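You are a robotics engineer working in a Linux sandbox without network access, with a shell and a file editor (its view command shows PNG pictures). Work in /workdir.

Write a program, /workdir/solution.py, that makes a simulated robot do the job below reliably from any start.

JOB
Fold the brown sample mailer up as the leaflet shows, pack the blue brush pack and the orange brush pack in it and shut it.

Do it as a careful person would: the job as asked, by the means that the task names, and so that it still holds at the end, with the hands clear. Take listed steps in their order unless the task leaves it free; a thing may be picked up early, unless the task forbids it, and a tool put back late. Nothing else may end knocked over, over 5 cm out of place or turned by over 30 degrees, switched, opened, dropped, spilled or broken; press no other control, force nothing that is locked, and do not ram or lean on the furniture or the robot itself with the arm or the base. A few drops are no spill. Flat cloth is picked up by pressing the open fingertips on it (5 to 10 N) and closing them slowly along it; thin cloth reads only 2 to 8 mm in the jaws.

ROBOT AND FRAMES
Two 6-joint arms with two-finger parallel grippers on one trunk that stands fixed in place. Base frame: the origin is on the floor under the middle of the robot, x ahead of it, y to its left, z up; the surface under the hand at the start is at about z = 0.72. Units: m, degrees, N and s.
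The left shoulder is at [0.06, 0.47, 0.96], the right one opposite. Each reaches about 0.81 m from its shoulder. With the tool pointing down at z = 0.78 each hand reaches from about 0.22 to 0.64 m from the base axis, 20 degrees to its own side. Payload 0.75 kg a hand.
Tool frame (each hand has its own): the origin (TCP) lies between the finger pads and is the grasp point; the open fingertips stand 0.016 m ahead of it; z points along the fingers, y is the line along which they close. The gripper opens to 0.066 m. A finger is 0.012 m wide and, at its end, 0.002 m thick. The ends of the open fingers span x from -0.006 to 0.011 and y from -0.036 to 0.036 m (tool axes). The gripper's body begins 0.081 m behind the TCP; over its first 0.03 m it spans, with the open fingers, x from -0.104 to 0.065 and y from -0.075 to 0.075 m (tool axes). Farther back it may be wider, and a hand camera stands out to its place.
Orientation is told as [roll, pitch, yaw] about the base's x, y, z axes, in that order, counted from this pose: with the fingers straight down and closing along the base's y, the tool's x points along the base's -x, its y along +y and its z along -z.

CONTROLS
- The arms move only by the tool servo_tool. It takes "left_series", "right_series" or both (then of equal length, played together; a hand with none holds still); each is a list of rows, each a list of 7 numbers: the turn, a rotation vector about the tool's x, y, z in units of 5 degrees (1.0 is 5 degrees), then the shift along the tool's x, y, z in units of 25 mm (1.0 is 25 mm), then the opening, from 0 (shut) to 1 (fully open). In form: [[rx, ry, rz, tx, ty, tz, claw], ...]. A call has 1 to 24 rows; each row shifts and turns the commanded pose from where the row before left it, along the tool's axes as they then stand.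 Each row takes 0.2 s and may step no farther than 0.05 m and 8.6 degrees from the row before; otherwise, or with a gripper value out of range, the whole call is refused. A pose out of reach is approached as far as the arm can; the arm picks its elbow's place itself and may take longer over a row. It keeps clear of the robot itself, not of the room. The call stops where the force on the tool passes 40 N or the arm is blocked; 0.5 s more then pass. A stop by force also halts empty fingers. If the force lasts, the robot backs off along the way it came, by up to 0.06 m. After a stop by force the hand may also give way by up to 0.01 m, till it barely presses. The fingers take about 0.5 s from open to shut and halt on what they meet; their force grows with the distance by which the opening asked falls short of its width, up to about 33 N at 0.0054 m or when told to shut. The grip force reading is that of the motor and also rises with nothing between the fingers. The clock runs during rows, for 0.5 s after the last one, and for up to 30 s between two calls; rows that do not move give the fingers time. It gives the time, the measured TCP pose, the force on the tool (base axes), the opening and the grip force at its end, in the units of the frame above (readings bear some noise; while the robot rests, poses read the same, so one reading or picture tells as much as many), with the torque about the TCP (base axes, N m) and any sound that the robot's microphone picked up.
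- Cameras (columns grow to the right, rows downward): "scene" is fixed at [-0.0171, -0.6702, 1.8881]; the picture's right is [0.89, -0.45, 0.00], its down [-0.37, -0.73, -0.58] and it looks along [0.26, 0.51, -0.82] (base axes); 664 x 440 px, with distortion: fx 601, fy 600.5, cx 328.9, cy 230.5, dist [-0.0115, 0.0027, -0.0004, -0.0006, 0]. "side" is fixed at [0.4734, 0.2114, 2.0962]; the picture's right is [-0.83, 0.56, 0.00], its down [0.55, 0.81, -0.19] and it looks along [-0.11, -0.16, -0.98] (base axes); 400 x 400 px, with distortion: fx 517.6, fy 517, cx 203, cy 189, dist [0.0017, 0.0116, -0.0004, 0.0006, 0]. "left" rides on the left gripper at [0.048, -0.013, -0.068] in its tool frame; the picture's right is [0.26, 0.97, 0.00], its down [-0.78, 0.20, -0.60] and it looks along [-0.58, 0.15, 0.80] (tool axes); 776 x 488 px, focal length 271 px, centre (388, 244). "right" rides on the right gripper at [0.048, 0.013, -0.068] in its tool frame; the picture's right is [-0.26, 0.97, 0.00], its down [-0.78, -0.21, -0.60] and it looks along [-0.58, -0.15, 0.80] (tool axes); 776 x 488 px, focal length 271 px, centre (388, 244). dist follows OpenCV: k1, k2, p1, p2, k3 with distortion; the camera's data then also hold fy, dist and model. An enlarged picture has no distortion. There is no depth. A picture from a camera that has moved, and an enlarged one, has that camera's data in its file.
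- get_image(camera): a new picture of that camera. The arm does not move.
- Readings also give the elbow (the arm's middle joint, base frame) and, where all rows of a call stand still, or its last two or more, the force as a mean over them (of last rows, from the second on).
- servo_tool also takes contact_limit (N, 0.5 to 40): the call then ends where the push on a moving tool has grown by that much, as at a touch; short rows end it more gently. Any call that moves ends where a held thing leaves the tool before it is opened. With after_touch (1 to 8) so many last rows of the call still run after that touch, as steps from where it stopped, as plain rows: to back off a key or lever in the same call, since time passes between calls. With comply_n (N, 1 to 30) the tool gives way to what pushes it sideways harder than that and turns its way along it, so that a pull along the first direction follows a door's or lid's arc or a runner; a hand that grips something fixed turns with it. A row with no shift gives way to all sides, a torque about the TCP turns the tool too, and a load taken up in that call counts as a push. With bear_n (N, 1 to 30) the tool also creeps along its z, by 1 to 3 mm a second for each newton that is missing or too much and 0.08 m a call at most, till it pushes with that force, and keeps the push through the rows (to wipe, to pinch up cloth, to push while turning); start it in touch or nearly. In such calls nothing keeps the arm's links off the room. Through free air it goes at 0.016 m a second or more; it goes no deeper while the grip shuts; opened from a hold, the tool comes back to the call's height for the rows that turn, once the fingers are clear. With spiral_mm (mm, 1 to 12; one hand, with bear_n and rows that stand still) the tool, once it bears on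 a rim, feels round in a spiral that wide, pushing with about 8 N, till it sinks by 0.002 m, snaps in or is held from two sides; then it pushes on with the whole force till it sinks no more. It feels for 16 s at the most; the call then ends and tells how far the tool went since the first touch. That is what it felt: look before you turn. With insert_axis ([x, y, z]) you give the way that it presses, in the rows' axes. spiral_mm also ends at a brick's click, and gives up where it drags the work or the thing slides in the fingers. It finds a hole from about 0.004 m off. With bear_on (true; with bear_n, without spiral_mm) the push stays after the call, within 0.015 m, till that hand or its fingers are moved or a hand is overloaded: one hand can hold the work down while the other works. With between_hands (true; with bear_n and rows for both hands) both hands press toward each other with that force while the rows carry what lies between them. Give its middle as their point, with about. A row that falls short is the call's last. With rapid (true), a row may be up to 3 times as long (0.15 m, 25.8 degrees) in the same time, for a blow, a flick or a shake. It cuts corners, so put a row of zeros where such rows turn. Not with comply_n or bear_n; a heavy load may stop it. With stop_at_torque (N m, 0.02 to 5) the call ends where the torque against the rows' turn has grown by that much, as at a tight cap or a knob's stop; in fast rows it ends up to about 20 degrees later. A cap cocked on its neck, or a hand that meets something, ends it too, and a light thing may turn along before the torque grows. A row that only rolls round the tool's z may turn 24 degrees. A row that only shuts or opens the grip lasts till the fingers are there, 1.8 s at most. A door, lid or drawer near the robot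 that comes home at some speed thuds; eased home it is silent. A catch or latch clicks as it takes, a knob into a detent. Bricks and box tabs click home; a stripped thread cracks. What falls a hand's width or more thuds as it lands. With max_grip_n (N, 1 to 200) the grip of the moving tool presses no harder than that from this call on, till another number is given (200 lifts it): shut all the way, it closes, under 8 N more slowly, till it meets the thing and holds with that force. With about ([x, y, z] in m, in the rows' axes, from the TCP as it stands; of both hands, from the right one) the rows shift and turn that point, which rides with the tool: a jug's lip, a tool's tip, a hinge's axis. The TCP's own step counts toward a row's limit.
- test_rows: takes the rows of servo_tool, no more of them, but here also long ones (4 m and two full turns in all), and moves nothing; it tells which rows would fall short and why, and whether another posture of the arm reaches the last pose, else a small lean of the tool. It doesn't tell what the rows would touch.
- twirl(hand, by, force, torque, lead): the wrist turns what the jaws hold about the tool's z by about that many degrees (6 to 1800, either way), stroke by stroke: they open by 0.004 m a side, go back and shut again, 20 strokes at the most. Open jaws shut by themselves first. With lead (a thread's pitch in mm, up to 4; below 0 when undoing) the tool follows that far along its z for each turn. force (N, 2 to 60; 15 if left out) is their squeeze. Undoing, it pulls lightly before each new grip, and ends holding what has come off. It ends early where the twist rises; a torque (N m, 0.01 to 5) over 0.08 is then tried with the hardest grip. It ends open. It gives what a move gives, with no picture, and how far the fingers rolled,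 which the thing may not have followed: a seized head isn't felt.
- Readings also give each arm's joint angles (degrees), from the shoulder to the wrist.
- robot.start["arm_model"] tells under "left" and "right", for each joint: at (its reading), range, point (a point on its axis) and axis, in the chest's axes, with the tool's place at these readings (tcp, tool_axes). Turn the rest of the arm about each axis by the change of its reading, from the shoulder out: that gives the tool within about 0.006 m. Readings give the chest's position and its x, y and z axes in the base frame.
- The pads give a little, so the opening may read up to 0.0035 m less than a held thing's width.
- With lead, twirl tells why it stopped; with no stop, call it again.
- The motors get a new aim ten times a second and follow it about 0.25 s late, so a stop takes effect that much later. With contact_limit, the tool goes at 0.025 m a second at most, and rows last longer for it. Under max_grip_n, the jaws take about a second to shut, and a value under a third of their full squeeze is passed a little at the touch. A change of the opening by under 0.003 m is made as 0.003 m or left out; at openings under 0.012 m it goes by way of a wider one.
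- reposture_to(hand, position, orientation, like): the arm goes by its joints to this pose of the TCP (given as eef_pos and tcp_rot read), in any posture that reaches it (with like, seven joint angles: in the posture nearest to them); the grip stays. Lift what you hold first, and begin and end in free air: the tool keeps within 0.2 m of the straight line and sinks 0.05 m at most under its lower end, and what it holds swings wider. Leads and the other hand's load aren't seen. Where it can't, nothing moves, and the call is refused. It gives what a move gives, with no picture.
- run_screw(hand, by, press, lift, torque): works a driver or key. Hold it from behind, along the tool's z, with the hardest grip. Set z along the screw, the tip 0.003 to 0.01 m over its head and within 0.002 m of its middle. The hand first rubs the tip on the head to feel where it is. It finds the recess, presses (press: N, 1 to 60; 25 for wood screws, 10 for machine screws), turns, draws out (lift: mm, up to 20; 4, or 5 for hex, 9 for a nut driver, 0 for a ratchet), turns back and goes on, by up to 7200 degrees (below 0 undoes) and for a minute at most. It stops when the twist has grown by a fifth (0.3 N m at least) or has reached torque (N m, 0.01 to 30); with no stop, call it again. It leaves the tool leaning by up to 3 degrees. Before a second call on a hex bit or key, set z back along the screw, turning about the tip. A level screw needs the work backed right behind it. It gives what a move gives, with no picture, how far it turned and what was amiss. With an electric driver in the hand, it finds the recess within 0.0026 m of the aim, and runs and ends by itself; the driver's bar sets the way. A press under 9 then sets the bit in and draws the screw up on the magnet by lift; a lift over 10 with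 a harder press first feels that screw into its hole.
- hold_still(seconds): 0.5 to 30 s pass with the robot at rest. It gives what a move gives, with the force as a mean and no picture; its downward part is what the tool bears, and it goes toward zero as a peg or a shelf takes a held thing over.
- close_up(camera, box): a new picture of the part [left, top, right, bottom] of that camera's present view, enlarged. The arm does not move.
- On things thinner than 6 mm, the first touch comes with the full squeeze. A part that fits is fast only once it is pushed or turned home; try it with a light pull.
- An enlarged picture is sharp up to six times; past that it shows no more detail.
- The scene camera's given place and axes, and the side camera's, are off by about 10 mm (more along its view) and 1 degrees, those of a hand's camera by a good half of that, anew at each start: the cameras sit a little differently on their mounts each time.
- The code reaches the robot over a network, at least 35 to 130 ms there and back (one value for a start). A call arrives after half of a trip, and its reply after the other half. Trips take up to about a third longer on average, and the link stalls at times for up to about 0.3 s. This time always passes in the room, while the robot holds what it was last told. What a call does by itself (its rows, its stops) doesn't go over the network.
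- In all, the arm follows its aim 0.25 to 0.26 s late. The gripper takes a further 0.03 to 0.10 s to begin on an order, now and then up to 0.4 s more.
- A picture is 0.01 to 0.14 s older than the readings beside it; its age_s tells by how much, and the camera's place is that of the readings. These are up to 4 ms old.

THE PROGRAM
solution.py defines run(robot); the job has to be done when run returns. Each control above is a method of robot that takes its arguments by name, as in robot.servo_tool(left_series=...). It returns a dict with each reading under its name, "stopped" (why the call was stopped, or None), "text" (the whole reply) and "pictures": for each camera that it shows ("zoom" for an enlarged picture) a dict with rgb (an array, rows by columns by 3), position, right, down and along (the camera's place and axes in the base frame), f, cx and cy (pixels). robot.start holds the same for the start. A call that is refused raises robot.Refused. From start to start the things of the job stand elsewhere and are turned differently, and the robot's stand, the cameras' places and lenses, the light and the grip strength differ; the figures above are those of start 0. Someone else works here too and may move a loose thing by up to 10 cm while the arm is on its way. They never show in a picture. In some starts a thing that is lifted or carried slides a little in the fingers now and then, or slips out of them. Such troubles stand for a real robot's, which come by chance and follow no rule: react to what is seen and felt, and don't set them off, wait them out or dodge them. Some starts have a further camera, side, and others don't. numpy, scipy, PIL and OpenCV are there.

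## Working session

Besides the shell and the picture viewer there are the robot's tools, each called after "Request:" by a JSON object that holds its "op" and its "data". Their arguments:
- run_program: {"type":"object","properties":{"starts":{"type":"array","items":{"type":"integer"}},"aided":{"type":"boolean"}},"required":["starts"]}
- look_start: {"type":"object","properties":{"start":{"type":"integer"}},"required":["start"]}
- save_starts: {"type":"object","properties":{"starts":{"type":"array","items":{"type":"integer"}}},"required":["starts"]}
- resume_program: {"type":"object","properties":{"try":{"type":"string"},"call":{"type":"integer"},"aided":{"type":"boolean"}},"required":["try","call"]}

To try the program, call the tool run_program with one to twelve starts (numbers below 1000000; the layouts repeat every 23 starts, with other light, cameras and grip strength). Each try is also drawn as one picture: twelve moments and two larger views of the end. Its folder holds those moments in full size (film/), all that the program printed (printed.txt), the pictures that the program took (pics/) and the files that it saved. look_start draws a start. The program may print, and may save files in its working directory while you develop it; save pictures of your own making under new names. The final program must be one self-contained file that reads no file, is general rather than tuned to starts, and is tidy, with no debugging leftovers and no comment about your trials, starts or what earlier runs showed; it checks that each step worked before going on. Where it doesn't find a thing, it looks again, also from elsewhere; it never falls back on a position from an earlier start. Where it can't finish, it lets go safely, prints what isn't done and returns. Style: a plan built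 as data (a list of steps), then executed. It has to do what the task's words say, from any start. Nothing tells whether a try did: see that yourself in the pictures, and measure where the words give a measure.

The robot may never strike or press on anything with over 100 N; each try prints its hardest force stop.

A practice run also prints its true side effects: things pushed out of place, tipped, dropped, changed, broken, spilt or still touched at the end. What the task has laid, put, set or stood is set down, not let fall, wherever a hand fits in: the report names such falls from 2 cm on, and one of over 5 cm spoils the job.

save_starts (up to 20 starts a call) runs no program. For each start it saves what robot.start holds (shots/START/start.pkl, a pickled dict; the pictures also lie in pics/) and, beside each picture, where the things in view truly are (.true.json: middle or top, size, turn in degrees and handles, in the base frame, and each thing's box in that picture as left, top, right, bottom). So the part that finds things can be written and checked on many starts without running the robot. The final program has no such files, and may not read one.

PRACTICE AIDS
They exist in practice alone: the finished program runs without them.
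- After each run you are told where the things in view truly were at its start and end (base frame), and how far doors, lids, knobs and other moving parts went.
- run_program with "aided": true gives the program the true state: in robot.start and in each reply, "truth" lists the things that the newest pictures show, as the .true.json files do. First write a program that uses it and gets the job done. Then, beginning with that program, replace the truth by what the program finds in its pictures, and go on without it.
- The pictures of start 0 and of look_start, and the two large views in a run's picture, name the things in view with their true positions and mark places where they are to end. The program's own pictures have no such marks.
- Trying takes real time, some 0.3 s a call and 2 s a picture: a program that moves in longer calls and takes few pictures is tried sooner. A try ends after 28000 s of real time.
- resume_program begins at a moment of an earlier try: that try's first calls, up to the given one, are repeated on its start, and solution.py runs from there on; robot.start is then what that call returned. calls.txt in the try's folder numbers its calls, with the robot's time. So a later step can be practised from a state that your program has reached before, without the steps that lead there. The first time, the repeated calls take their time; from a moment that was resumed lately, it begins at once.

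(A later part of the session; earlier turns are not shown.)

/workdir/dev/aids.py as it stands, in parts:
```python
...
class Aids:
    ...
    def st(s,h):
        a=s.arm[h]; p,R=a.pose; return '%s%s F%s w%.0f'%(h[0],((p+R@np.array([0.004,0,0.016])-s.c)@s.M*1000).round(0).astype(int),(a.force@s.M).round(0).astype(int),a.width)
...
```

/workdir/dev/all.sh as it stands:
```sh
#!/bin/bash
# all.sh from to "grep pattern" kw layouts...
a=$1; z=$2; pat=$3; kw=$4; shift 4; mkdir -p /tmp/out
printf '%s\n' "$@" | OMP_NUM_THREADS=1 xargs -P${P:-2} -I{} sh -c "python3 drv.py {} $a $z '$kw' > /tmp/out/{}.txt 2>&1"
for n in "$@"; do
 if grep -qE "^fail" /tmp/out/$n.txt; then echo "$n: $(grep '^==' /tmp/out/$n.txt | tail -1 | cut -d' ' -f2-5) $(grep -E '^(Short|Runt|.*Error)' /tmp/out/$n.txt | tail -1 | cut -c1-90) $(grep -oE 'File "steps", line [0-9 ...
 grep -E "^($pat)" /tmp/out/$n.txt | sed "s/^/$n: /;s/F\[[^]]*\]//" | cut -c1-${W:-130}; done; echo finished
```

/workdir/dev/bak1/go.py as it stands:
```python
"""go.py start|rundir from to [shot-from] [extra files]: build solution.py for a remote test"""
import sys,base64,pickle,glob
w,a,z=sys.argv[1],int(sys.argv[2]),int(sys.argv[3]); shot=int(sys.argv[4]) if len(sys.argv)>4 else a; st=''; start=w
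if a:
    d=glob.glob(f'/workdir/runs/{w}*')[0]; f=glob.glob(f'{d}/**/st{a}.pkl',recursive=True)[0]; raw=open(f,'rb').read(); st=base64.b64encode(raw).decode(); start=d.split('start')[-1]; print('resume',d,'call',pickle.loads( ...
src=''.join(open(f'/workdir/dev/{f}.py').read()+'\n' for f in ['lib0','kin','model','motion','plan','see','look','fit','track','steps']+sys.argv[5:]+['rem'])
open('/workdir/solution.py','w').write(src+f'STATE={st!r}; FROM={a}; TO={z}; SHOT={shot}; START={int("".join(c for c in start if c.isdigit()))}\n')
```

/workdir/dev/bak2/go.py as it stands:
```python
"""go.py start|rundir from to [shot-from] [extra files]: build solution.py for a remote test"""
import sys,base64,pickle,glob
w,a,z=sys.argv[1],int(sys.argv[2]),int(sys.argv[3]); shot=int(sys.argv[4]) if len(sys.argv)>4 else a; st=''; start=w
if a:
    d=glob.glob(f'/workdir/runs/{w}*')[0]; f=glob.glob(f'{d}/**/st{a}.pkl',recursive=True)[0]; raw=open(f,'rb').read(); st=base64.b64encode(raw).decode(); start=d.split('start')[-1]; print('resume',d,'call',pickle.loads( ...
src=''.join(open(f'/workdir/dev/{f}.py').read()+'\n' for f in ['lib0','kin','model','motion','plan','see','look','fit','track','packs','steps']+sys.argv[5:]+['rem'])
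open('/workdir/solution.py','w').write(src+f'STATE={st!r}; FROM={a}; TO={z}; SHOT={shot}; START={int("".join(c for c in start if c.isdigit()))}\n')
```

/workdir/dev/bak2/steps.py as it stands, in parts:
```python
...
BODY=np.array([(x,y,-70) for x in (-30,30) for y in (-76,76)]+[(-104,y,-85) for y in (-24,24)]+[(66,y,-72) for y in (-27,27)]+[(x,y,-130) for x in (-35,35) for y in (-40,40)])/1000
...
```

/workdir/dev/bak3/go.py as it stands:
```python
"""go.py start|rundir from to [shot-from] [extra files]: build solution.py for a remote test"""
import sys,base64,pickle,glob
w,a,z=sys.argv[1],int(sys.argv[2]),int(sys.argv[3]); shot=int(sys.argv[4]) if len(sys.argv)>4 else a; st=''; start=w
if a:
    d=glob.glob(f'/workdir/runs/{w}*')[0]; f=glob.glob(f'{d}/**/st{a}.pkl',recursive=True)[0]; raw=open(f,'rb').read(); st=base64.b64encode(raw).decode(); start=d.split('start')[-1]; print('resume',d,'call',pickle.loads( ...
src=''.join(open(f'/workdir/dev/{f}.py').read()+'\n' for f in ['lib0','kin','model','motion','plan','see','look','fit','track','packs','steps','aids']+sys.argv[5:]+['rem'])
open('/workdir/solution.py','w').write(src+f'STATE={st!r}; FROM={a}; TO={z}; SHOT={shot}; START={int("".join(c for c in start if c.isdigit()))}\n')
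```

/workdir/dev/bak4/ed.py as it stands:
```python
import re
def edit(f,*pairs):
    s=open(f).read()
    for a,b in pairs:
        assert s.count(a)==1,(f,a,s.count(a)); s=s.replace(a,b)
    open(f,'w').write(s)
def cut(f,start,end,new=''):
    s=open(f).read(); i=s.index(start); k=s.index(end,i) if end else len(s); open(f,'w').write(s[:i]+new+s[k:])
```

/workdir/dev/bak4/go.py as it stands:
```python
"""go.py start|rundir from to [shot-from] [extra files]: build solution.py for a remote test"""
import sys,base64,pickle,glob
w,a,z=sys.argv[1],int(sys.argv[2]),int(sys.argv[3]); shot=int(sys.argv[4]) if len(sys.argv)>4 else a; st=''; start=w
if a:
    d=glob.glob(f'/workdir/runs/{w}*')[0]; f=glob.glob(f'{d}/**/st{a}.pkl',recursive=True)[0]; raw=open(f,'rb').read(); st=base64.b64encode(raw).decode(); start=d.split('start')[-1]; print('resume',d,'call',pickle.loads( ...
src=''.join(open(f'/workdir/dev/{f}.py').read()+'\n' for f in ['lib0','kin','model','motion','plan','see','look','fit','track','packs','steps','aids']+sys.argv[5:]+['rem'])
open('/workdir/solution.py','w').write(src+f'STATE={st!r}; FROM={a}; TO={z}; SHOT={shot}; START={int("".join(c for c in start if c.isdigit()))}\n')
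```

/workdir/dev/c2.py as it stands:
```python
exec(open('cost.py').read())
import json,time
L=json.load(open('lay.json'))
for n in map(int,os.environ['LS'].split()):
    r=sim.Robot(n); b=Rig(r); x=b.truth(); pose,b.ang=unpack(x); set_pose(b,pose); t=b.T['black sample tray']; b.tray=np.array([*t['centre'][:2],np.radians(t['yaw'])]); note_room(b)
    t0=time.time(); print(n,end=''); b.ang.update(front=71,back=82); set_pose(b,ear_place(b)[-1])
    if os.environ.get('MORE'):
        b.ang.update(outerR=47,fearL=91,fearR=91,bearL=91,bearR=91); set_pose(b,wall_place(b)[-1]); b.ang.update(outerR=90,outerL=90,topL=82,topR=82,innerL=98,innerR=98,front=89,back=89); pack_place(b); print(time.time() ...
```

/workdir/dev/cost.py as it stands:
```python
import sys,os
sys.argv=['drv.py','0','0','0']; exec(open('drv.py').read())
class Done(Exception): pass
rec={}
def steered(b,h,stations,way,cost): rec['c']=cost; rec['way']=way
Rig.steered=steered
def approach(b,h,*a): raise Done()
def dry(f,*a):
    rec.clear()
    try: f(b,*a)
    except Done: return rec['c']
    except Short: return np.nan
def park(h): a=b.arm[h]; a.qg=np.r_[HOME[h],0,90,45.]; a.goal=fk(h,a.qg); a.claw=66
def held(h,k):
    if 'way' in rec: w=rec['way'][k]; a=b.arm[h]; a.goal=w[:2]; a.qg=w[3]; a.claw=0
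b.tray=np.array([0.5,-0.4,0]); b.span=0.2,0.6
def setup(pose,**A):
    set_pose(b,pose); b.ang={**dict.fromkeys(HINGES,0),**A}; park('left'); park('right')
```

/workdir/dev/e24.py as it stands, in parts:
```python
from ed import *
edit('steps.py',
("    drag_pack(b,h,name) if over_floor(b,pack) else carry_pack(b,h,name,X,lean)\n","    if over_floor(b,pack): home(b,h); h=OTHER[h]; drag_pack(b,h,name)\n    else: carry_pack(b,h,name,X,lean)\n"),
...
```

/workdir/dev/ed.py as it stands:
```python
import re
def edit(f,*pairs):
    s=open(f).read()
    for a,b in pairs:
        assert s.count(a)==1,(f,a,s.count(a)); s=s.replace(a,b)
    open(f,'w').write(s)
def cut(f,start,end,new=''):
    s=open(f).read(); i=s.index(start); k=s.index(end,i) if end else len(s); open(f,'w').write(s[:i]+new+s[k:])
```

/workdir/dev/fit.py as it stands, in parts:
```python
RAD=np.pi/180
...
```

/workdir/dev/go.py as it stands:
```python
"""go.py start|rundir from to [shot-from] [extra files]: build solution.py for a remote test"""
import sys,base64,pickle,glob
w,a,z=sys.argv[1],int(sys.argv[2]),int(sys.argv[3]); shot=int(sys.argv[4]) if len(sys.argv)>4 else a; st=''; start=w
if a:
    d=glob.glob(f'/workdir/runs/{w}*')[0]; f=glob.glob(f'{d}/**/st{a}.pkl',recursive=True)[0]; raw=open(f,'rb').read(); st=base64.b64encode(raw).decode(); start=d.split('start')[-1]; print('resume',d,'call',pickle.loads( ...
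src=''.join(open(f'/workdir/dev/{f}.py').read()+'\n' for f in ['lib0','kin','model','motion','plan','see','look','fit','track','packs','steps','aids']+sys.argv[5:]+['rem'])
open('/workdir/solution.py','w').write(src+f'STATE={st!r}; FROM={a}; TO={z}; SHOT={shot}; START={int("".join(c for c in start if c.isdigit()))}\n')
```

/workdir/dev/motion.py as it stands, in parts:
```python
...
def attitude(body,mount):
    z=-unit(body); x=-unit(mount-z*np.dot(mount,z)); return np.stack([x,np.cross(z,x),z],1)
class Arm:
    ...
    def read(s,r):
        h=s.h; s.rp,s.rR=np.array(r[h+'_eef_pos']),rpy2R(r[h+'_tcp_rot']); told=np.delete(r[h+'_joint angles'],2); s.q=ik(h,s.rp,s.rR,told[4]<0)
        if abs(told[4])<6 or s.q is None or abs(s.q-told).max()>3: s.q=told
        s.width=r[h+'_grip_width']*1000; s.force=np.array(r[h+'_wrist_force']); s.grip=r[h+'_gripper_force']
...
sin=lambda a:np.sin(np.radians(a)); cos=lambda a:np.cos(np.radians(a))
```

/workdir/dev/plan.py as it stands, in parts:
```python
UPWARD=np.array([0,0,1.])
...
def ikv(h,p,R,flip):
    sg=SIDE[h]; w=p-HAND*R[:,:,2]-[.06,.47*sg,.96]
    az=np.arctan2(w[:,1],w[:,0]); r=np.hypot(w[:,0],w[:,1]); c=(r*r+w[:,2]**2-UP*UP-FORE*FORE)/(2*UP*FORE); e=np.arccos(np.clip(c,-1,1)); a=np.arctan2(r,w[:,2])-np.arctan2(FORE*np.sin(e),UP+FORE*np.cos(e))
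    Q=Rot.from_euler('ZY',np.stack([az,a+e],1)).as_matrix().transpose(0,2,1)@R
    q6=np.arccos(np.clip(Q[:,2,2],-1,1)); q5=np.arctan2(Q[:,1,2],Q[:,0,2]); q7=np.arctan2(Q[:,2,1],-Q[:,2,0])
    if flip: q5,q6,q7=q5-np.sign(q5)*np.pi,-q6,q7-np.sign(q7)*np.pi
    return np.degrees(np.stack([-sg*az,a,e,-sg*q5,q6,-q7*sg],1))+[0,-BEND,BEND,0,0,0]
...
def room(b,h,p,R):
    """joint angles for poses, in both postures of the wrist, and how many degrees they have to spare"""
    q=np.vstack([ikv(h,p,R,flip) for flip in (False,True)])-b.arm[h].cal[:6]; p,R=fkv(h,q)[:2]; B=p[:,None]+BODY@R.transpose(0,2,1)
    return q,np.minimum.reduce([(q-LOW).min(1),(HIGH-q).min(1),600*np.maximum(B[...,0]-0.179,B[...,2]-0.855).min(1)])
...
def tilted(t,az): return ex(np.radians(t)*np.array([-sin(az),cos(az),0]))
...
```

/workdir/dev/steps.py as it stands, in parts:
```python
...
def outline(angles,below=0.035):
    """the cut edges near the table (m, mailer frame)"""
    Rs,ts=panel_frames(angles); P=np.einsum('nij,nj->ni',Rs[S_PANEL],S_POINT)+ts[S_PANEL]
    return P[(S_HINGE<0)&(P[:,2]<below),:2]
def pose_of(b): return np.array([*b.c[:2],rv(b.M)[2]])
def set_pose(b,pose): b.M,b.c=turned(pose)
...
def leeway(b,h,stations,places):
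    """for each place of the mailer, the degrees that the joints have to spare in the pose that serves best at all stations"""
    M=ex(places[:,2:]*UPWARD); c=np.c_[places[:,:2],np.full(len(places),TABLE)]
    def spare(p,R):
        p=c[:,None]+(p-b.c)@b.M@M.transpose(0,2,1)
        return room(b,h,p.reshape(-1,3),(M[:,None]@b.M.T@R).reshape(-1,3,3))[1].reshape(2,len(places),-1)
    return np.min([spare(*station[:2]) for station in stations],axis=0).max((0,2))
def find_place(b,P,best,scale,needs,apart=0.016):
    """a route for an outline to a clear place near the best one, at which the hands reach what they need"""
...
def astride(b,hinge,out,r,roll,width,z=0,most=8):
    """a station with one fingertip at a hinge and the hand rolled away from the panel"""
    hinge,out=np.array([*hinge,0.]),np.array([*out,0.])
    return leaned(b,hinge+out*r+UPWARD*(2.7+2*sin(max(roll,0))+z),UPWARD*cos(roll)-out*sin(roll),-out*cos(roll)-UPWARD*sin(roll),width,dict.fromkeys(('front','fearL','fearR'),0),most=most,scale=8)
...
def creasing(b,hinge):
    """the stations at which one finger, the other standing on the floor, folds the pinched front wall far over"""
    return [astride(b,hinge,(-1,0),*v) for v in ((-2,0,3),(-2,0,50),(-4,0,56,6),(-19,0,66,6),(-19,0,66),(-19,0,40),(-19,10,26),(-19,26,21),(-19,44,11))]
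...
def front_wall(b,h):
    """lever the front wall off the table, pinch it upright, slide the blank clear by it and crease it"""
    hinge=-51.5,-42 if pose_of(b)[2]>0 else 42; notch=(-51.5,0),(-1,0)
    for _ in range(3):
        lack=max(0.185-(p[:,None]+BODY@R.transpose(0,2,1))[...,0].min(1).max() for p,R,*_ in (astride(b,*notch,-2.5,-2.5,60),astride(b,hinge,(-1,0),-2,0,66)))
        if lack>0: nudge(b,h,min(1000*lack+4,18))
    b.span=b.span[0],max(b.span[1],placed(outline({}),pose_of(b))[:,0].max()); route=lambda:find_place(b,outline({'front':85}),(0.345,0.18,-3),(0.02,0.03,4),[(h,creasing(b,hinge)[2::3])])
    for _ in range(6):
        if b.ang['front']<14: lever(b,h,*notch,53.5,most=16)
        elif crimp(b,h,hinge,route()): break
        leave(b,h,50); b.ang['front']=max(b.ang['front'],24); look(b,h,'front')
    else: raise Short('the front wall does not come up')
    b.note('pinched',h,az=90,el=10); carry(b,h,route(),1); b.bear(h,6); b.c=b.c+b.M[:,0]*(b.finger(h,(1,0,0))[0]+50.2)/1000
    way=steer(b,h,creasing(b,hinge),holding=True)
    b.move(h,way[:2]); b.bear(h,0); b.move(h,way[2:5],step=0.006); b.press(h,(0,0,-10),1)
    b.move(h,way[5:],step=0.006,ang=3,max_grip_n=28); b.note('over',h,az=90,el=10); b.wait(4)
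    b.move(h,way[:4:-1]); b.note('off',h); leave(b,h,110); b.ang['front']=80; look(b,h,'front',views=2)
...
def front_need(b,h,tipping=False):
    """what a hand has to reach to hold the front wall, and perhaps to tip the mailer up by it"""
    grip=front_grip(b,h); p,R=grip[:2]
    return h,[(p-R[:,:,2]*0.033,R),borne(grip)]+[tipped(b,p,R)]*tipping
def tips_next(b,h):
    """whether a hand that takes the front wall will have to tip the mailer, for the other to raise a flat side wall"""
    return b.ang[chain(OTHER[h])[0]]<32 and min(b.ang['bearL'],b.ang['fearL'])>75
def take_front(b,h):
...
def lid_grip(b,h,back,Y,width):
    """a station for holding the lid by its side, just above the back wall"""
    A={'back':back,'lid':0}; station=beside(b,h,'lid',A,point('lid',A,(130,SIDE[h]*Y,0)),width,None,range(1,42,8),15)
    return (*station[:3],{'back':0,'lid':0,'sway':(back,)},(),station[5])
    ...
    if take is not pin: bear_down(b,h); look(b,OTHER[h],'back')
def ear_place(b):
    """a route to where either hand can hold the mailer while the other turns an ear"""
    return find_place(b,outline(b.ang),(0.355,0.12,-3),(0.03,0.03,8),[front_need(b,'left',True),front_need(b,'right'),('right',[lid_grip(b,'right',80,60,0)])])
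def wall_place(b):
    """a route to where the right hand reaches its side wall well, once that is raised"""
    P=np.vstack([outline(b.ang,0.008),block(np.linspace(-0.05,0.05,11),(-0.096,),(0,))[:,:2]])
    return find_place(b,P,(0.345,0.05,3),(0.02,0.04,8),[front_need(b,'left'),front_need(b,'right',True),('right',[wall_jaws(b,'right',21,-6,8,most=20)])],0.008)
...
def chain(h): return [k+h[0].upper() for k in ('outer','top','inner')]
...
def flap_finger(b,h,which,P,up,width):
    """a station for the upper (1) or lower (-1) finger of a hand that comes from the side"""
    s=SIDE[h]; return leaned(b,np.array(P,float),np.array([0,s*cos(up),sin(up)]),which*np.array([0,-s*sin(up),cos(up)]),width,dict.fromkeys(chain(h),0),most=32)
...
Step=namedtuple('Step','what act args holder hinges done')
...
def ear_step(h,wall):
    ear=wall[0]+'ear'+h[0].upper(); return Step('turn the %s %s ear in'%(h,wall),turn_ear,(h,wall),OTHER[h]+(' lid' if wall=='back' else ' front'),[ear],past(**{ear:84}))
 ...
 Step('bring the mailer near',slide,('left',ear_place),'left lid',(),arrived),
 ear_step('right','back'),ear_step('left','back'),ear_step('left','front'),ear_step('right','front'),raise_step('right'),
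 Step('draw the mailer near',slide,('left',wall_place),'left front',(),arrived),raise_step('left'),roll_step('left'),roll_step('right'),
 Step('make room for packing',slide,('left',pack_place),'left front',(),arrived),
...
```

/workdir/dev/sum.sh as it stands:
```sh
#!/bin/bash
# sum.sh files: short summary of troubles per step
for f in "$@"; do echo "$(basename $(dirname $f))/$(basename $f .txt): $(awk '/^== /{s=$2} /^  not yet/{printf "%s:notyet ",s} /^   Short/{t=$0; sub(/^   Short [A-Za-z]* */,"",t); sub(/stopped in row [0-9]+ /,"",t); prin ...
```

```bash
cd /workdir/dev; python3 - <<'E'
from ed import *
cut('steps.py',"def ear_place(b):","def wall_place(b):",'''def ear_need(b,e):
    """what the right hand has to reach to turn its front (-1) or back (1) ear"""
    R=b.M@np.array([tilted(t,e*20-90)@attitude(UPWARD,np.array([cos(r),sin(r),0])) for t in (40,56) for r in range(0,360,60)])
    return 'right',[(b.c+(b.M@P-R@[4,0,16])/1000,R) for P in ((e*84,-158,48),(e*37,-56,28))]
def ear_place(b):
    """a route to where the right hand can turn its back ear and hold the mailer for the left ears"""
    return find_place(b,outline(b.ang),(0.355,0.12,-3),(0.03,0.03,8),[ear_need(b,1),front_need(b,'right'),('right',[lid_grip(b,'right',80,60,0)])])
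def flap_place(b):
    """a route to where the right hand can turn its front ear and get under its side flap"""
    flap=[flap_finger(b,'right',-1,P,up,66) for P,up in (((-24,-255,13),45),((6,-100,76),26),((6,-260,85),34))]
    return find_place(b,outline(b.ang),(0.355,0.12,0),(0.03,0.03,6),[ear_need(b,-1),front_need(b,'left',True),('right',flap)])
''')
edit('steps.py',("[(h,creasing(b,hinge)[2::3])])","[(h,[astride(b,hinge,(-1,0),-2,0,60,most=0)])])"),
("ear_step('left','front'),ear_step('right','front')","ear_step('left','front'),\n Step('shift the mailer for its right side',slide,('left',flap_place),'left front',(),arrived),ear_step('right','front')"),
("""    return b.ang[chain(OTHER[h])[0]]<32 and min(b.ang['bearL'],b.ang['fearL'])>75""","""    return b.ang[chain(OTHER[h])[0]]<32 and b.ang['fearL']>75"""),
)
edit('c2.py',("set_pose(b,ear_place(b)[-1])","set_pose(b,ear_place(b)[-1]); b.ang.update(fearL=91,bearL=91,bearR=91); print(n,end=''); set_pose(b,(flap_place(b) or [pose_of(b)])[-1])"))
E
LS="0 1 2 3 5 6 8 11 15 20 21 22" python3 c2.py | paste - - | cut -c1-200;  (nohup ./all.sh 0 30 XXX "mu_f=0.9,mu_c=0.7,mu_t=0.8" 22 2 3 11 > /tmp/all_out.txt 2>&1 &); sleep 480; W=250 ./sum.sh /tmp/out/{22,2,3,11}.txt
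```

```text
0   place [ 0.355  0.11  -3.   ] spare [11. 22. 18.]	0   place [0.365 0.12  0.   ] spare [12. 32. 30.]
1   place [ 0.345  0.13  -6.   ] spare [11. 13. 18.]	1   place [0.355 0.2   3.   ] spare [12. 23. 22.]
2   place [  0.37    0.17  -30.002] spare [13.  6. 22.]	2   place [0.345 0.24  6.   ] spare [ 7. 15. 17.]
3   place [  0.38    0.17  -27.002] spare [11. 11. 20.]	3   place [0.345 0.23  6.   ] spare [ 9. 15. 18.]
5   place [  0.355   0.14  -12.001] spare [12. 13. 19.]	5   place [0.34 0.2  6.  ] spare [ 9. 12. 22.]
6   place [ 0.345  0.13  -9.001] spare [13. 11. 20.]	6   place [0.365 0.15  0.   ] spare [12. 32. 27.]
8   place [ 0.37  0.1  -3.  ] spare [10. 25. 17.]	8   place [0.365 0.12  0.   ] spare [12. 32. 30.]
11   place [  0.375   0.19  -27.002] spare [ 9.  8. 18.]	11   place [ 0.39  0.19 -3.  ] spare [12. 41. 21.]
15   place [ 0.35  0.12 -6.  ] spare [12. 16. 19.]	15   place [0.36 0.19 0.  ] spare [ 9. 29. 23.]
20   place [ 0.345  0.12  -3.   ] spare [11. 16. 18.]	20   place [0.36 0.15 0.  ] spare [ 9. 29. 27.]
21   place [ 0.34  0.13 -6.  ] spare [12. 11. 19.]	21   place [0.365 0.17  0.   ] spare [12. 32. 25.]
22   place [  0.36    0.15  -36.003] spare [18.  4. 26.]	22   place [0.335 0.27  6.   ] spare [ 3.  9. 13.]
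out/22: 1:[left meets the body [('front_wall', 134), ] 1:[left meets the body [('back_off', 440), ('] 1:[left meets the body [('back_off', 440), ('] 1:[left meets the body [('back_off', 440), ('] 1:[left meets the body [('back_off', 440), ('] FAIL @1
out/2: 1:[force [('front_wall', 128), ('lever', 92),] later @23
out/3: later @23
out/11: later @23
```

```bash
cd /workdir/dev; grep -B22 -m1 "Short" /tmp/out/22.txt | grep -v "^crimp" | sed 's/[LR].tip.*//' | cut -c1-170; sed -n 134p steps.py | cut -c1-200; sed -n 118,130p sim.py | cut -c1-220
```

```text
bite l[-78   0   1] F[-2  1 31] w55  |m [-1  0] 0 t0 
rolled l[-68   0  23] F[-2  0 17] w50 front=50 |m [1 0] -0 t0 
let go l[-52   0  56] F[0 0 0] w66 front=28 |m [5 0] -0 t0 
   place [ 0.315  0.2   -9.001] spare [30.]
   steer 206 (0,-180,90) (11,-0,90) (44,0,90) (0,-180,86) (0,-180,86)
pressed l[-82  42   3] F[0 0 7] w65  |m [0 0] -0 t0 
bite l[-79  42   3] F[-6  0 14] w54  |m [0 0] 0 t0 
rolled l[-70  42  22] F[-1  0  7] w51 front=74 |m [0 0] -0 t0 
back l[-83  42   3] F[-2  0  9] w65 front=42 |m [0 0] -0 t0 L.finp>front:8 
pinched l[-51  43   3] F[-2  0  9] w3  |m [0 0] -0 t0 
   place [ 0.315  0.2   -9.001] spare [30.]
carried to [ 0.315  0.2   -9.001] l[-49  44   3] F[-1  3  3] w3  |m [2 2] 0 t0 
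   steer 418 (0,-180,-90) (0,-180,-90) (10,0,-90)
   Short RuntimeError left meets the body [('front_wall', 134), ('move', 100), ('send', 76), ('servo_tool', 139), ('solve', 128)]
    b.move(h,way[:2]); b.bear(h,0); b.move(h,way[2:5],step=0.006); b.press(h,(0,0,-10),1)
            q=np.degrees(s.d.qpos[s.qi[h]])-s.bias[h]; p,R=fk(h,q)
            r.update({h+'_eef_pos':p.tolist(),h+'_tcp_rot':R2rpy(R).tolist(),h+'_wrist_force':s.F[h].tolist(),h+'_wrist_torque':[0,0,0],h+'_grip_width':max(0,2*s.d.qpos[s.m.joint(h+'fp').qposadr[0]]),h+'_gripper_force':m
        return r
    def solve(s,h,p,R,like=None):
        Q=[ik(h,p,R,f) for f in (False,True)]; near=s.aim[h] if like is None else np.delete(like,2)
        if Q[0] is None: raise RuntimeError(h+' out of reach')
        q=min(Q,key=lambda q:np.abs(q-near).sum())
        if abs(q[4])<0.05: q[5]+=q[3]-near[3]; q[3]=near[3]
        if (q<[-175,-104,2,-175,-105,-175]).any() or (q>[175,70,178,175,126,175]).any(): raise RuntimeError(f'{h} joint limit {q.round()}')
        B=p+np.array([(x,y,-70) for x in (-30,30) for y in (-76,76)]+[(66,0,-72),(-104,0,-110)])@R.T/1000
        if np.maximum(B[:,0]-0.174,B[:,2]-0.85).min()<0: raise RuntimeError(f'{h} meets the body')
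        return q
    def servo_tool(s,left_series=None,right_series=None,max_grip_n=None,**kw):
```

```bash
cd /workdir/dev; cat > c3.py <<'E'
exec(open('cost.py').read())
setup((0.315,0.2,-9*RAD)); st=astride(b,(-51.5,42),(-1,0),-2,0,60,most=0); print(st[0],room(b,'left',*st[:2]))
print(leeway(b,'left',[st],np.array([[0.315,0.2,-9*RAD],[0.34,0.2,0]])))
print((st[0][:,None]+BODY@st[1].transpose(0,2,1))[0].round(3))
E
python3 c3.py; grep -n "route=lambda" steps.py | cut -c1-300
```

```text
[[0.2437 0.2579 0.7387]
 [0.2424 0.25   0.7387]] (array([[  49.112 ,   21.8325,  135.9713,    0.    ,   22.1961,  130.112 ],
       [  50.3386,   22.2848,  134.8568,    0.    ,   22.8583,  -48.6614],
       [  49.112 ,   21.8325,  135.9713, -180.    ,  -22.1961,  -49.888 ],
       [  50.3386,   22.2848,  134.8568,    0.    ,  -22.8583,  131.3386]]), array([-9.0496, -9.8004, -9.0496, 30.0618]))
[30.0618 38.3381]
[[0.323 0.276 0.809]
 [0.173 0.299 0.809]
 [0.314 0.216 0.809]
 [0.164 0.24  0.809]
 [0.284 0.357 0.824]
 [0.236 0.364 0.824]
 [0.26  0.188 0.811]
 [0.207 0.197 0.811]
 [0.289 0.286 0.869]
 [0.21  0.299 0.869]
 [0.278 0.217 0.869]
 [0.199 0.23  0.869]]
126:    b.span=b.span[0],max(b.span[1],placed(outline({}),pose_of(b))[:,0].max()); route=lambda:find_place(b,outline({'front':85}),(0.345,0.18,-3),(0.02,0.03,4),[(h,[astride(b,hinge,(-1,0),-2,0,60,most=0)])])
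```

```bash
cd /workdir/dev; python3 - <<'E'
from ed import *
edit('plan.py',("q5-np.sign(q5)*np.pi,-q6,q7-np.sign(q7)*np.pi","q5-np.copysign(np.pi,q5),-q6,q7-np.copysign(np.pi,q7)"))
edit('kin.py',("q5-np.sign(q5)*np.pi,-q6,q7-np.sign(q7)*np.pi","q5-np.copysign(np.pi,q5),-q6,q7-np.copysign(np.pi,q7)"))
edit('steps.py',("def ear_need(b,e):","def ear_needs(b,e):"),("    return 'right',[(b.c+(b.M@P-R@[4,0,16])/1000,R) for P in ((e*84,-158,48),(e*37,-56,28))]","    return [('right',[(b.c+(b.M@P-R@[4,0,16])/1000,R)]) for P in ((e*84,-158,48),(e*37,-56,28))]"),
("tilted(t,e*20-90)@attitude(UPWARD,np.array([cos(r),sin(r),0])) for t in (40,56) for r in range(0,360,60)]","tilted(t,az)@attitude(UPWARD,np.array([cos(r),sin(r),0])) for t in (40,60) for az in (-80,-110) for r in range(0,360,90)]"),
("[ear_need(b,1),","[*ear_needs(b,1),"),("[ear_need(b,-1),","[*ear_needs(b,-1),"))
E
LS="0 1 2 3 5 6 8 11 15 20 21 22" python3 c2.py | paste - - | cut -c1-200;  (nohup ./all.sh 0 30 XXX "mu_f=0.9,mu_c=0.7,mu_t=0.8" 22 5 > /tmp/all_out.txt 2>&1 &); sleep 330; W=250 ./sum.sh /tmp/out/{22,5}.txt; grep -E "^==|place|steer" /tmp/out/22.txt | sed 's/ (.*//;s/t=.*//' | tr '\n' ' ' | sed 's/  */ /g' | cut -c1-1500
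```

```text
0   place [ 0.355  0.12  -3.   ] spare [28. 18. 22. 16.]	0   place [0.355 0.12  0.   ] spare [25. 23. 26. 30.]
1   place [ 0.345  0.13  -6.   ] spare [30. 19. 13. 18.]	1   place [0.33 0.18 0.  ] spare [10. 17. 11. 26.]
2   place [  0.37    0.17  -30.002] spare [30. 14.  6. 22.]	2   place [0.335 0.24  0.   ] spare [13.  8. 14. 18.]
3   place [  0.38    0.17  -27.002] spare [29. 13. 11. 20.]	3   place [0.335 0.23  0.   ] spare [13.  9. 14. 20.]
5   place [ 0.35   0.15  -9.001] spare [29. 16. 13. 17.]	5   place [0.33 0.17 0.  ] spare [10. 18. 11. 26.]
6   place [ 0.355  0.14  -3.   ] spare [26. 16. 21. 14.]	6   place [0.35 0.14 0.  ] spare [22. 21. 23. 29.]
8   place [ 0.37  0.12 -3.  ] spare [27. 17. 23. 14.]	8   place [0.365 0.12  0.   ] spare [30. 22. 32. 30.]
11   place [ 0.35   0.2   -9.001] spare [23.  9. 11. 10.]	11   place [ 0.39  0.19 -3.  ] spare [27. 11. 41. 21.]
15   place [ 0.35  0.12 -6.  ] spare [30. 19. 16. 19.]	15   place [ 0.345  0.13  -3.   ] spare [11. 22. 23. 29.]
20   place [ 0.35  0.12 -3.  ] spare [29. 19. 19. 17.]	20   place [0.345 0.13  0.   ] spare [19. 22. 20. 30.]
21   place [ 0.34  0.13 -6.  ] spare [30. 19. 11. 19.]	21   place [0.345 0.15  0.   ] spare [19. 20. 20. 28.]
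22   place [  0.36    0.15  -36.003] spare [34. 18.  4. 26.]	22   place [0.33 0.27 0.  ] spare [10.  3. 11. 14.]
out/22: 9:[force [('slide', 257), ('carry', 53), ('mo] later @23
out/5: later @23
== 0 find the mailer and the tray == 1 fold the front wall up steer 7 place [ 0.355 0.27 -3. ] spare [13.] steer 32 place [ 0.355 0.27 -3. ] spare [13.] steer 6 == 2 lift a back ear steer 6 == 3 raise the back wall == 4 crease the back wall == 5 bring the mailer near place [ 0.36 0.15 -36.003] spare [34. 18. 4. 26.] steer 54 place [ 0.36 0.15 -36.003] spare [34. 18. 4. 26.] == 6 turn the right back ear in steer 13 == 7 turn the left back ear in place [ 0.38 0.18 -36.003] spare [30. 12. 6. 21.] steer 21 steer 5 == 8 turn the left front ear in steer 26 steer 4 == 9 shift the mailer for its right side steer 5 place [0.33 0.27 0. ] spare [10. 3. 11. 14.] steer 7 place [0.33 0.27 0. ] spare [10. 3. 11. 14.] == 10 turn the right front ear in steer 62 == 11 raise the right outer wall steer 6 == 12 draw the mailer near place [0.335 0.13 3. ] spare [12. 17. 7.] == 13 raise the left outer wall steer 12 steer 4 == 14 roll the left wall in steer 1 steer 34 == 15 roll the right wall in steer 2 steer 1 steer 28 == 16 make room for packing place [0.355 0.16 3. ] spare [23. 18.] == 17 pack the blue brush pack steer 87 == 18 push the blue brush pack to the back steer 6 == 19 pack the orange brush pack steer 68 == 20 fold the tuck flap steer 19 steer 32 == 21 fold the right wing steer 8 == 22 fold the left wing steer 8 steer 2 == 23 shut the lid steer 20 
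```

```bash
cd /workdir/dev; awk '/^== 9/,/^== 11/' /tmp/out/22.txt | cut -c1-220 | head -22
```

```text
== 9 shift the mailer for its right side t=296 calls=145 real 82
   steer 5 (20,95,89) (25,53,96)
front gripped l[-53  56  45] F[-2  0  4] w3  |m [0 0] 0 t0 R.tipp>front:0 L.tipp>front:23 L.tipm>front:22
   place [0.33 0.27 0.  ] spare [10.  3. 11. 14.]
  ! stopped: force
   Short Short force [('slide', 257), ('carry', 53), ('move', 100), ('send', 84)]
stopped l[-185  119   44] F[-4  0 14] w3 r[ 315 -328  341] F[0 0 0] w30 back=78 topR=-0 |m [-109  104] 35 t0 L.tipp>front:30 L.tipm>front:30
  stopped: force
   steer 7 (12,99,90) (20,38,93)
front gripped l[-53  56  45] F[-2  1  7] w3  |m [0 0] -0 t0 L.tipp>front:25 L.tipm>front:23
   place [0.33 0.27 0.  ] spare [10.  3. 11. 14.]
carried to [0.33 0.27 0.  ] l[-53  58  45] F[1 5 6] w3  |m [0 2] 0 t0 L.tipp>front:26 L.tipm>front:25
== 10 turn the right front ear in t=335 calls=168 real 92
   steer 62 (64,-67,128) (56,-86,105) (56,-101,47) (64,-93,38) (56,-101,47) (56,-101,24)
start r[ -85 -158   47] F[0 0 0] w0  |m [0 0] 0 t0 L.tipp>front:25 L.tipm>front:23
ear in r[-29 -59  26] F[ 1 -2  0] w0 fearR=148 |m [ 0 -1] 0 t0 L.tipp>front:26 L.tipm>front:24 R.finm>fearR:1 R.tipm>fearR:3 R.tipp>fearR:3
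ear done r[ -15 -140  109] F[0 0 0] w0 fearR=88 |m [ 0 -1] -0 t0 L.tipp>front:25 L.tipm>front:22 R.tipp>fearR:3
== 11 raise the right outer wall t=357 calls=176 real 97
```

```bash
cd /workdir/dev; python3 go.py 0 0 30; (nohup ./all.sh 0 30 XXX "mu_f=1.1,mu_c=0.7,mu_t=0.6" $(seq 0 22) > /tmp/all_out.txt 2>&1 &)
```

```text
(no output)
```

Request:
{"op": "run_program", "data": {"starts": [92,94,95,97,98,100,102,103,107,109,113,114], "aided": true}}

```text
start 92: the program ran to its end; ended at 1394 s after 609 calls; force stops 0; side effects: none; picture: runs/059_start92/film.png
truly, at the start (base frame, m): brown sample mailer middle [0.334, 0.086, 0.721], turned -62.0 degrees; blue brush pack middle [0.359, -0.284, 0.733], turned 58.0 degrees; brown sample mailer inside top [0.338, 0.088, 0.723], turned -62.0 degrees; orange brush pack middle [0.427, -0.327, 0.733], turned 58.0 degrees; brown sample mailer back wall middle [0.408, 0.125, 0.721], turned to -0.0 degrees (shut 90.0, open 0.0); brown sample mailer front wall middle [0.261, 0.047, 0.721], turned to 0.0 degrees (shut 90.0, open 0.0); brown sample mailer right outer wall middle [0.393, -0.025, 0.721], turned to -0.0 degrees (shut 90.0, open 0.0); brown sample mailer right back ear middle [0.459, 0.025, 0.721], turned to 0.0 degrees (shut 90.0, open 0.0); brown sample mailer right front ear middle [0.315, -0.052, 0.721], turned to -0.0 degrees (shut 90.0, open 0.0); brown sample mailer right wall top middle [0.409, -0.055, 0.721], turned to -0.0 degrees (shut 90.0, open 0.0); brown sample mailer left outer wall middle [0.276, 0.196, 0.721], turned to -0.0 degrees (shut 90.0, open 0.0); brown sample mailer left back ear middle [0.354, 0.224, 0.721], turned to 0.0 degrees (shut 90.0, open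 0.0); brown sample mailer left front ear middle [0.21, 0.147, 0.721], turned to -0.0 degrees (shut 90.0, open 0.0); brown sample mailer lid middle [0.48, 0.163, 0.721], turned to -0.0 degrees (shut 90.0, open 0.0); brown sample mailer right inner wall middle [0.425, -0.085, 0.721], turned to -0.0 degrees (shut 90.0, open 0.0); brown sample mailer right lid wing middle [0.529, 0.07, 0.721], turned to 0.0 degrees (shut 90.0, open 0.0)
truly, at the end (base frame, m): brown sample mailer middle [0.339, 0.153, 0.721], turned -85.0 degrees; blue brush pack middle [0.369, 0.153, 0.732], turned 95.0 degrees; brown sample mailer inside top [0.343, 0.154, 0.723], turned -85.0 degrees; orange brush pack middle [0.331, 0.154, 0.732], turned 95.0 degrees; brown sample mailer left wall top middle [0.331, 0.243, 0.785], turned to 80.9 degrees (shut 90.0, open 0.0); brown sample mailer lid middle [0.339, 0.153, 0.782], turned to 91.5 degrees (shut 90.0, open 0.0); brown sample mailer left lid wing middle [0.333, 0.233, 0.759], turned to 95.6 degrees (shut 90.0, open 0.0); brown sample mailer left inner wall middle [0.331, 0.239, 0.755], turned to 98.3 degrees (shut 90.0, open 0.0); brown sample mailer left outer wall middle [0.331, 0.246, 0.753], turned to 89.6 degrees (shut 90.0, open 0.0); brown sample mailer left front ear middle [0.302, 0.24, 0.752], turned to 89.5 degrees (shut 90.0, open 0.0); brown sample mailer left back ear middle [0.359, 0.245, 0.751], turned to 89.5 degrees (shut 90.0, open 0.0); brown sample mailer back wall middle [0.389, 0.158, 0.753], turned to 91.2 degrees (shut 90.0, open 0.0); brown sample mailer front wall middle [0.287, 0.149, 0.753], turned to 89.2 degrees (shut 90.0, open 0.0); brown sample mailer tuck flap middle [0.29, 0.149, 0.752], turned to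 88.1 degrees (shut 90.0, open 0.0); brown sample mailer right wall top middle [0.347, 0.063, 0.785], turned to 84.0 degrees (shut 90.0, open 0.0); black sample tray middle [0.393, -0.306, 0.724], turned -32.0 degrees
truly, parts that move: brown sample mailer back wall turns from 90 (shut) to 0 (open) degrees: -0 at the start, -0.1 to 145.5 on the way, 91.2 at the end; brown sample mailer front wall turns from 90 (shut) to 0 (open) degrees: 0 at the start, 0 to 134.4 on the way, 89.2 at the end; brown sample mailer right outer wall turns from 90 (shut) to 0 (open) degrees: -0 at the start, -0.9 to 90.4 on the way, 89.6 at the end; brown sample mailer right back ear turns from 90 (shut) to 0 (open) degrees: 0 at the start, -21.1 to 156.4 on the way, 89.4 at the end; brown sample mailer right front ear turns from 90 (shut) to 0 (open) degrees: -0 at the start, -0.5 to 154.3 on the way, 89.4 at the end; brown sample mailer right wall top turns from 90 (shut) to 0 (open) degrees: -0 at the start, -0.4 to 99.3 on the way, 84 at the end; brown sample mailer left outer wall turns from 90 (shut) to 0 (open) degrees: -0 at the start, -2.1 to 90.5 on the way, 89.6 at the end; brown sample mailer left back ear turns from 90 (shut) to 0 (open) degrees: 0 at the start, -22.2 to 160.7 on the way, 89.5 at the end

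start 94: the program ran to its end; ended at 1274 s after 581 calls; force stops 0; side effects: none; picture: runs/059_start94/film.png
truly, at the start (base frame, m): brown sample mailer middle [0.348, 0.292, 0.721], turned -112.0 degrees; blue brush pack middle [0.432, -0.065, 0.733], turned -10.0 degrees; brown sample mailer inside top [0.352, 0.291, 0.723], turned -112.0 degrees; orange brush pack middle [0.418, -0.143, 0.733], turned -10.0 degrees; brown sample mailer front wall middle [0.271, 0.323, 0.721], turned to 0.0 degrees (shut 90.0, open 0.0); brown sample mailer left front ear middle [0.314, 0.427, 0.721], turned to -0.0 degrees (shut 90.0, open 0.0); brown sample mailer left outer wall middle [0.395, 0.408, 0.721], turned to -0.0 degrees (shut 90.0, open 0.0); brown sample mailer back wall middle [0.425, 0.261, 0.721], turned to -0.0 degrees (shut 90.0, open 0.0); brown sample mailer right front ear middle [0.23, 0.218, 0.721], turned to -0.0 degrees (shut 90.0, open 0.0); brown sample mailer left wall top middle [0.408, 0.441, 0.721], turned to -0.0 degrees (shut 90.0, open 0.0); brown sample mailer right outer wall middle [0.301, 0.176, 0.721], turned to -0.0 degrees (shut 90.0, open 0.0); brown sample mailer left back ear middle [0.466, 0.366, 0.721], turned to 0.0 degrees (shut 90.0, open 0.0); brown sample mailer left inner wall middle [0.42, 0.472, 0.721], turned to -0.0 degrees (shut 90.0, open 0.0); brown sample mailer right back ear middle [0.382, 0.158, 0.721], turned to 0.0 degrees (shut 90.0, open 0.0); brown sample mailer right wall top middle [0.288, 0.144, 0.721], turned to -0.0 degrees (shut 90.0, open 0.0); brown sample mailer lid middle [0.501, 0.231, 0.721], turned to -0.0 degrees (shut 90.0, open 0.0)
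truly, at the end (base frame, m): brown sample mailer middle [0.342, 0.149, 0.721], turned -86.0 degrees; blue brush pack middle [0.372, 0.149, 0.732], turned 94.0 degrees; brown sample mailer inside top [0.346, 0.149, 0.723], turned -86.0 degrees; orange brush pack middle [0.333, 0.152, 0.74], turned -86.0 degrees; brown sample mailer left wall top middle [0.336, 0.239, 0.785], turned to 81.1 degrees (shut 90.0, open 0.0); brown sample mailer left back ear middle [0.364, 0.241, 0.751], turned to 89.5 degrees (shut 90.0, open 0.0); brown sample mailer left lid wing middle [0.338, 0.229, 0.759], turned to 94.3 degrees (shut 90.0, open 0.0); brown sample mailer left outer wall middle [0.336, 0.242, 0.753], turned to 89.6 degrees (shut 90.0, open 0.0); brown sample mailer left inner wall middle [0.336, 0.235, 0.755], turned to 98.2 degrees (shut 90.0, open 0.0); brown sample mailer left front ear middle [0.307, 0.237, 0.752], turned to 89.5 degrees (shut 90.0, open 0.0); brown sample mailer lid middle [0.342, 0.149, 0.782], turned to 91.5 degrees (shut 90.0, open 0.0); brown sample mailer back wall middle [0.393, 0.152, 0.753], turned to 91.2 degrees (shut 90.0, open 0.0); brown sample mailer tuck flap middle [0.293, 0.145, 0.752], turned to 88.1 degrees (shut 90.0, open 0.0); brown sample mailer front wall middle [0.29, 0.145, 0.753], turned to 89.2 degrees (shut 90.0, open 0.0); mailer leaflet middle [0.73, 0.274, 0.853], turned -92.0 degrees; brown sample mailer right wall top middle [0.349, 0.059, 0.785], turned to 85.0 degrees (shut 90.0, open 0.0)
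truly, parts that move: brown sample mailer front wall turns from 90 (shut) to 0 (open) degrees: 0 at the start, 0 to 126.5 on the way, 89.2 at the end; brown sample mailer left front ear turns from 90 (shut) to 0 (open) degrees: -0 at the start, -0 to 155.9 on the way, 89.5 at the end; brown sample mailer left outer wall turns from 90 (shut) to 0 (open) degrees: -0 at the start, -1.7 to 90.5 on the way, 89.6 at the end; brown sample mailer back wall turns from 90 (shut) to 0 (open) degrees: -0 at the start, -0 to 145.8 on the way, 91.2 at the end; brown sample mailer right front ear turns from 90 (shut) to 0 (open) degrees: -0 at the start, -0 to 150.7 on the way, 89.4 at the end; brown sample mailer left wall top turns from 90 (shut) to 0 (open) degrees: -0 at the start, -0 to 98.3 on the way, 81.1 at the end; brown sample mailer right outer wall turns from 90 (shut) to 0 (open) degrees: -0 at the start, -1.2 to 90.4 on the way, 89.6 at the end; brown sample mailer left back ear turns from 90 (shut) to 0 (open) degrees: 0 at the start, -23 to 157.6 on the way, 89.5 at the end

start 95: the program ran to its end; ended at 1324 s after 606 calls; force stops 0; side effects: none; picture: runs/059_start95/film.png
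truly, at the start (base frame, m): brown sample mailer middle [0.324, 0.267, 0.721], turned -90.0 degrees; blue brush pack middle [0.422, -0.158, 0.733], turned -120.0 degrees; brown sample mailer inside top [0.328, 0.267, 0.723], turned -90.0 degrees; orange brush pack middle [0.352, -0.118, 0.733], turned -120.0 degrees; brown sample mailer back wall middle [0.408, 0.267, 0.721], turned to -0.0 degrees (shut 90.0, open 0.0); brown sample mailer right outer wall middle [0.325, 0.142, 0.721], turned to -0.0 degrees (shut 90.0, open 0.0); brown sample mailer front wall middle [0.242, 0.266, 0.721], turned to 0.0 degrees (shut 90.0, open 0.0); brown sample mailer right back ear middle [0.407, 0.155, 0.721], turned to 0.0 degrees (shut 90.0, open 0.0); brown sample mailer right inner wall middle [0.326, 0.073, 0.721], turned to -0.0 degrees (shut 90.0, open 0.0); black sample tray middle [0.387, -0.138, 0.724], turned 150.0 degrees; brown sample mailer right front ear middle [0.244, 0.154, 0.721], turned to -0.0 degrees (shut 90.0, open 0.0); brown sample mailer right wall top middle [0.326, 0.107, 0.721], turned to -0.0 degrees (shut 90.0, open 0.0); brown sample mailer lid middle [0.489, 0.268, 0.721], turned to -0.0 degrees (shut 90.0, open 0.0); brown sample mailer left outer wall middle [0.324, 0.392, 0.721], turned to -0.0 degrees (shut 90.0, open 0.0); brown sample mailer left back ear middle [0.405, 0.38, 0.721], turned to 0.0 degrees (shut 90.0, open 0.0); brown sample mailer right lid wing middle [0.489, 0.163, 0.721], turned to 0.0 degrees (shut 90.0, open 0.0)
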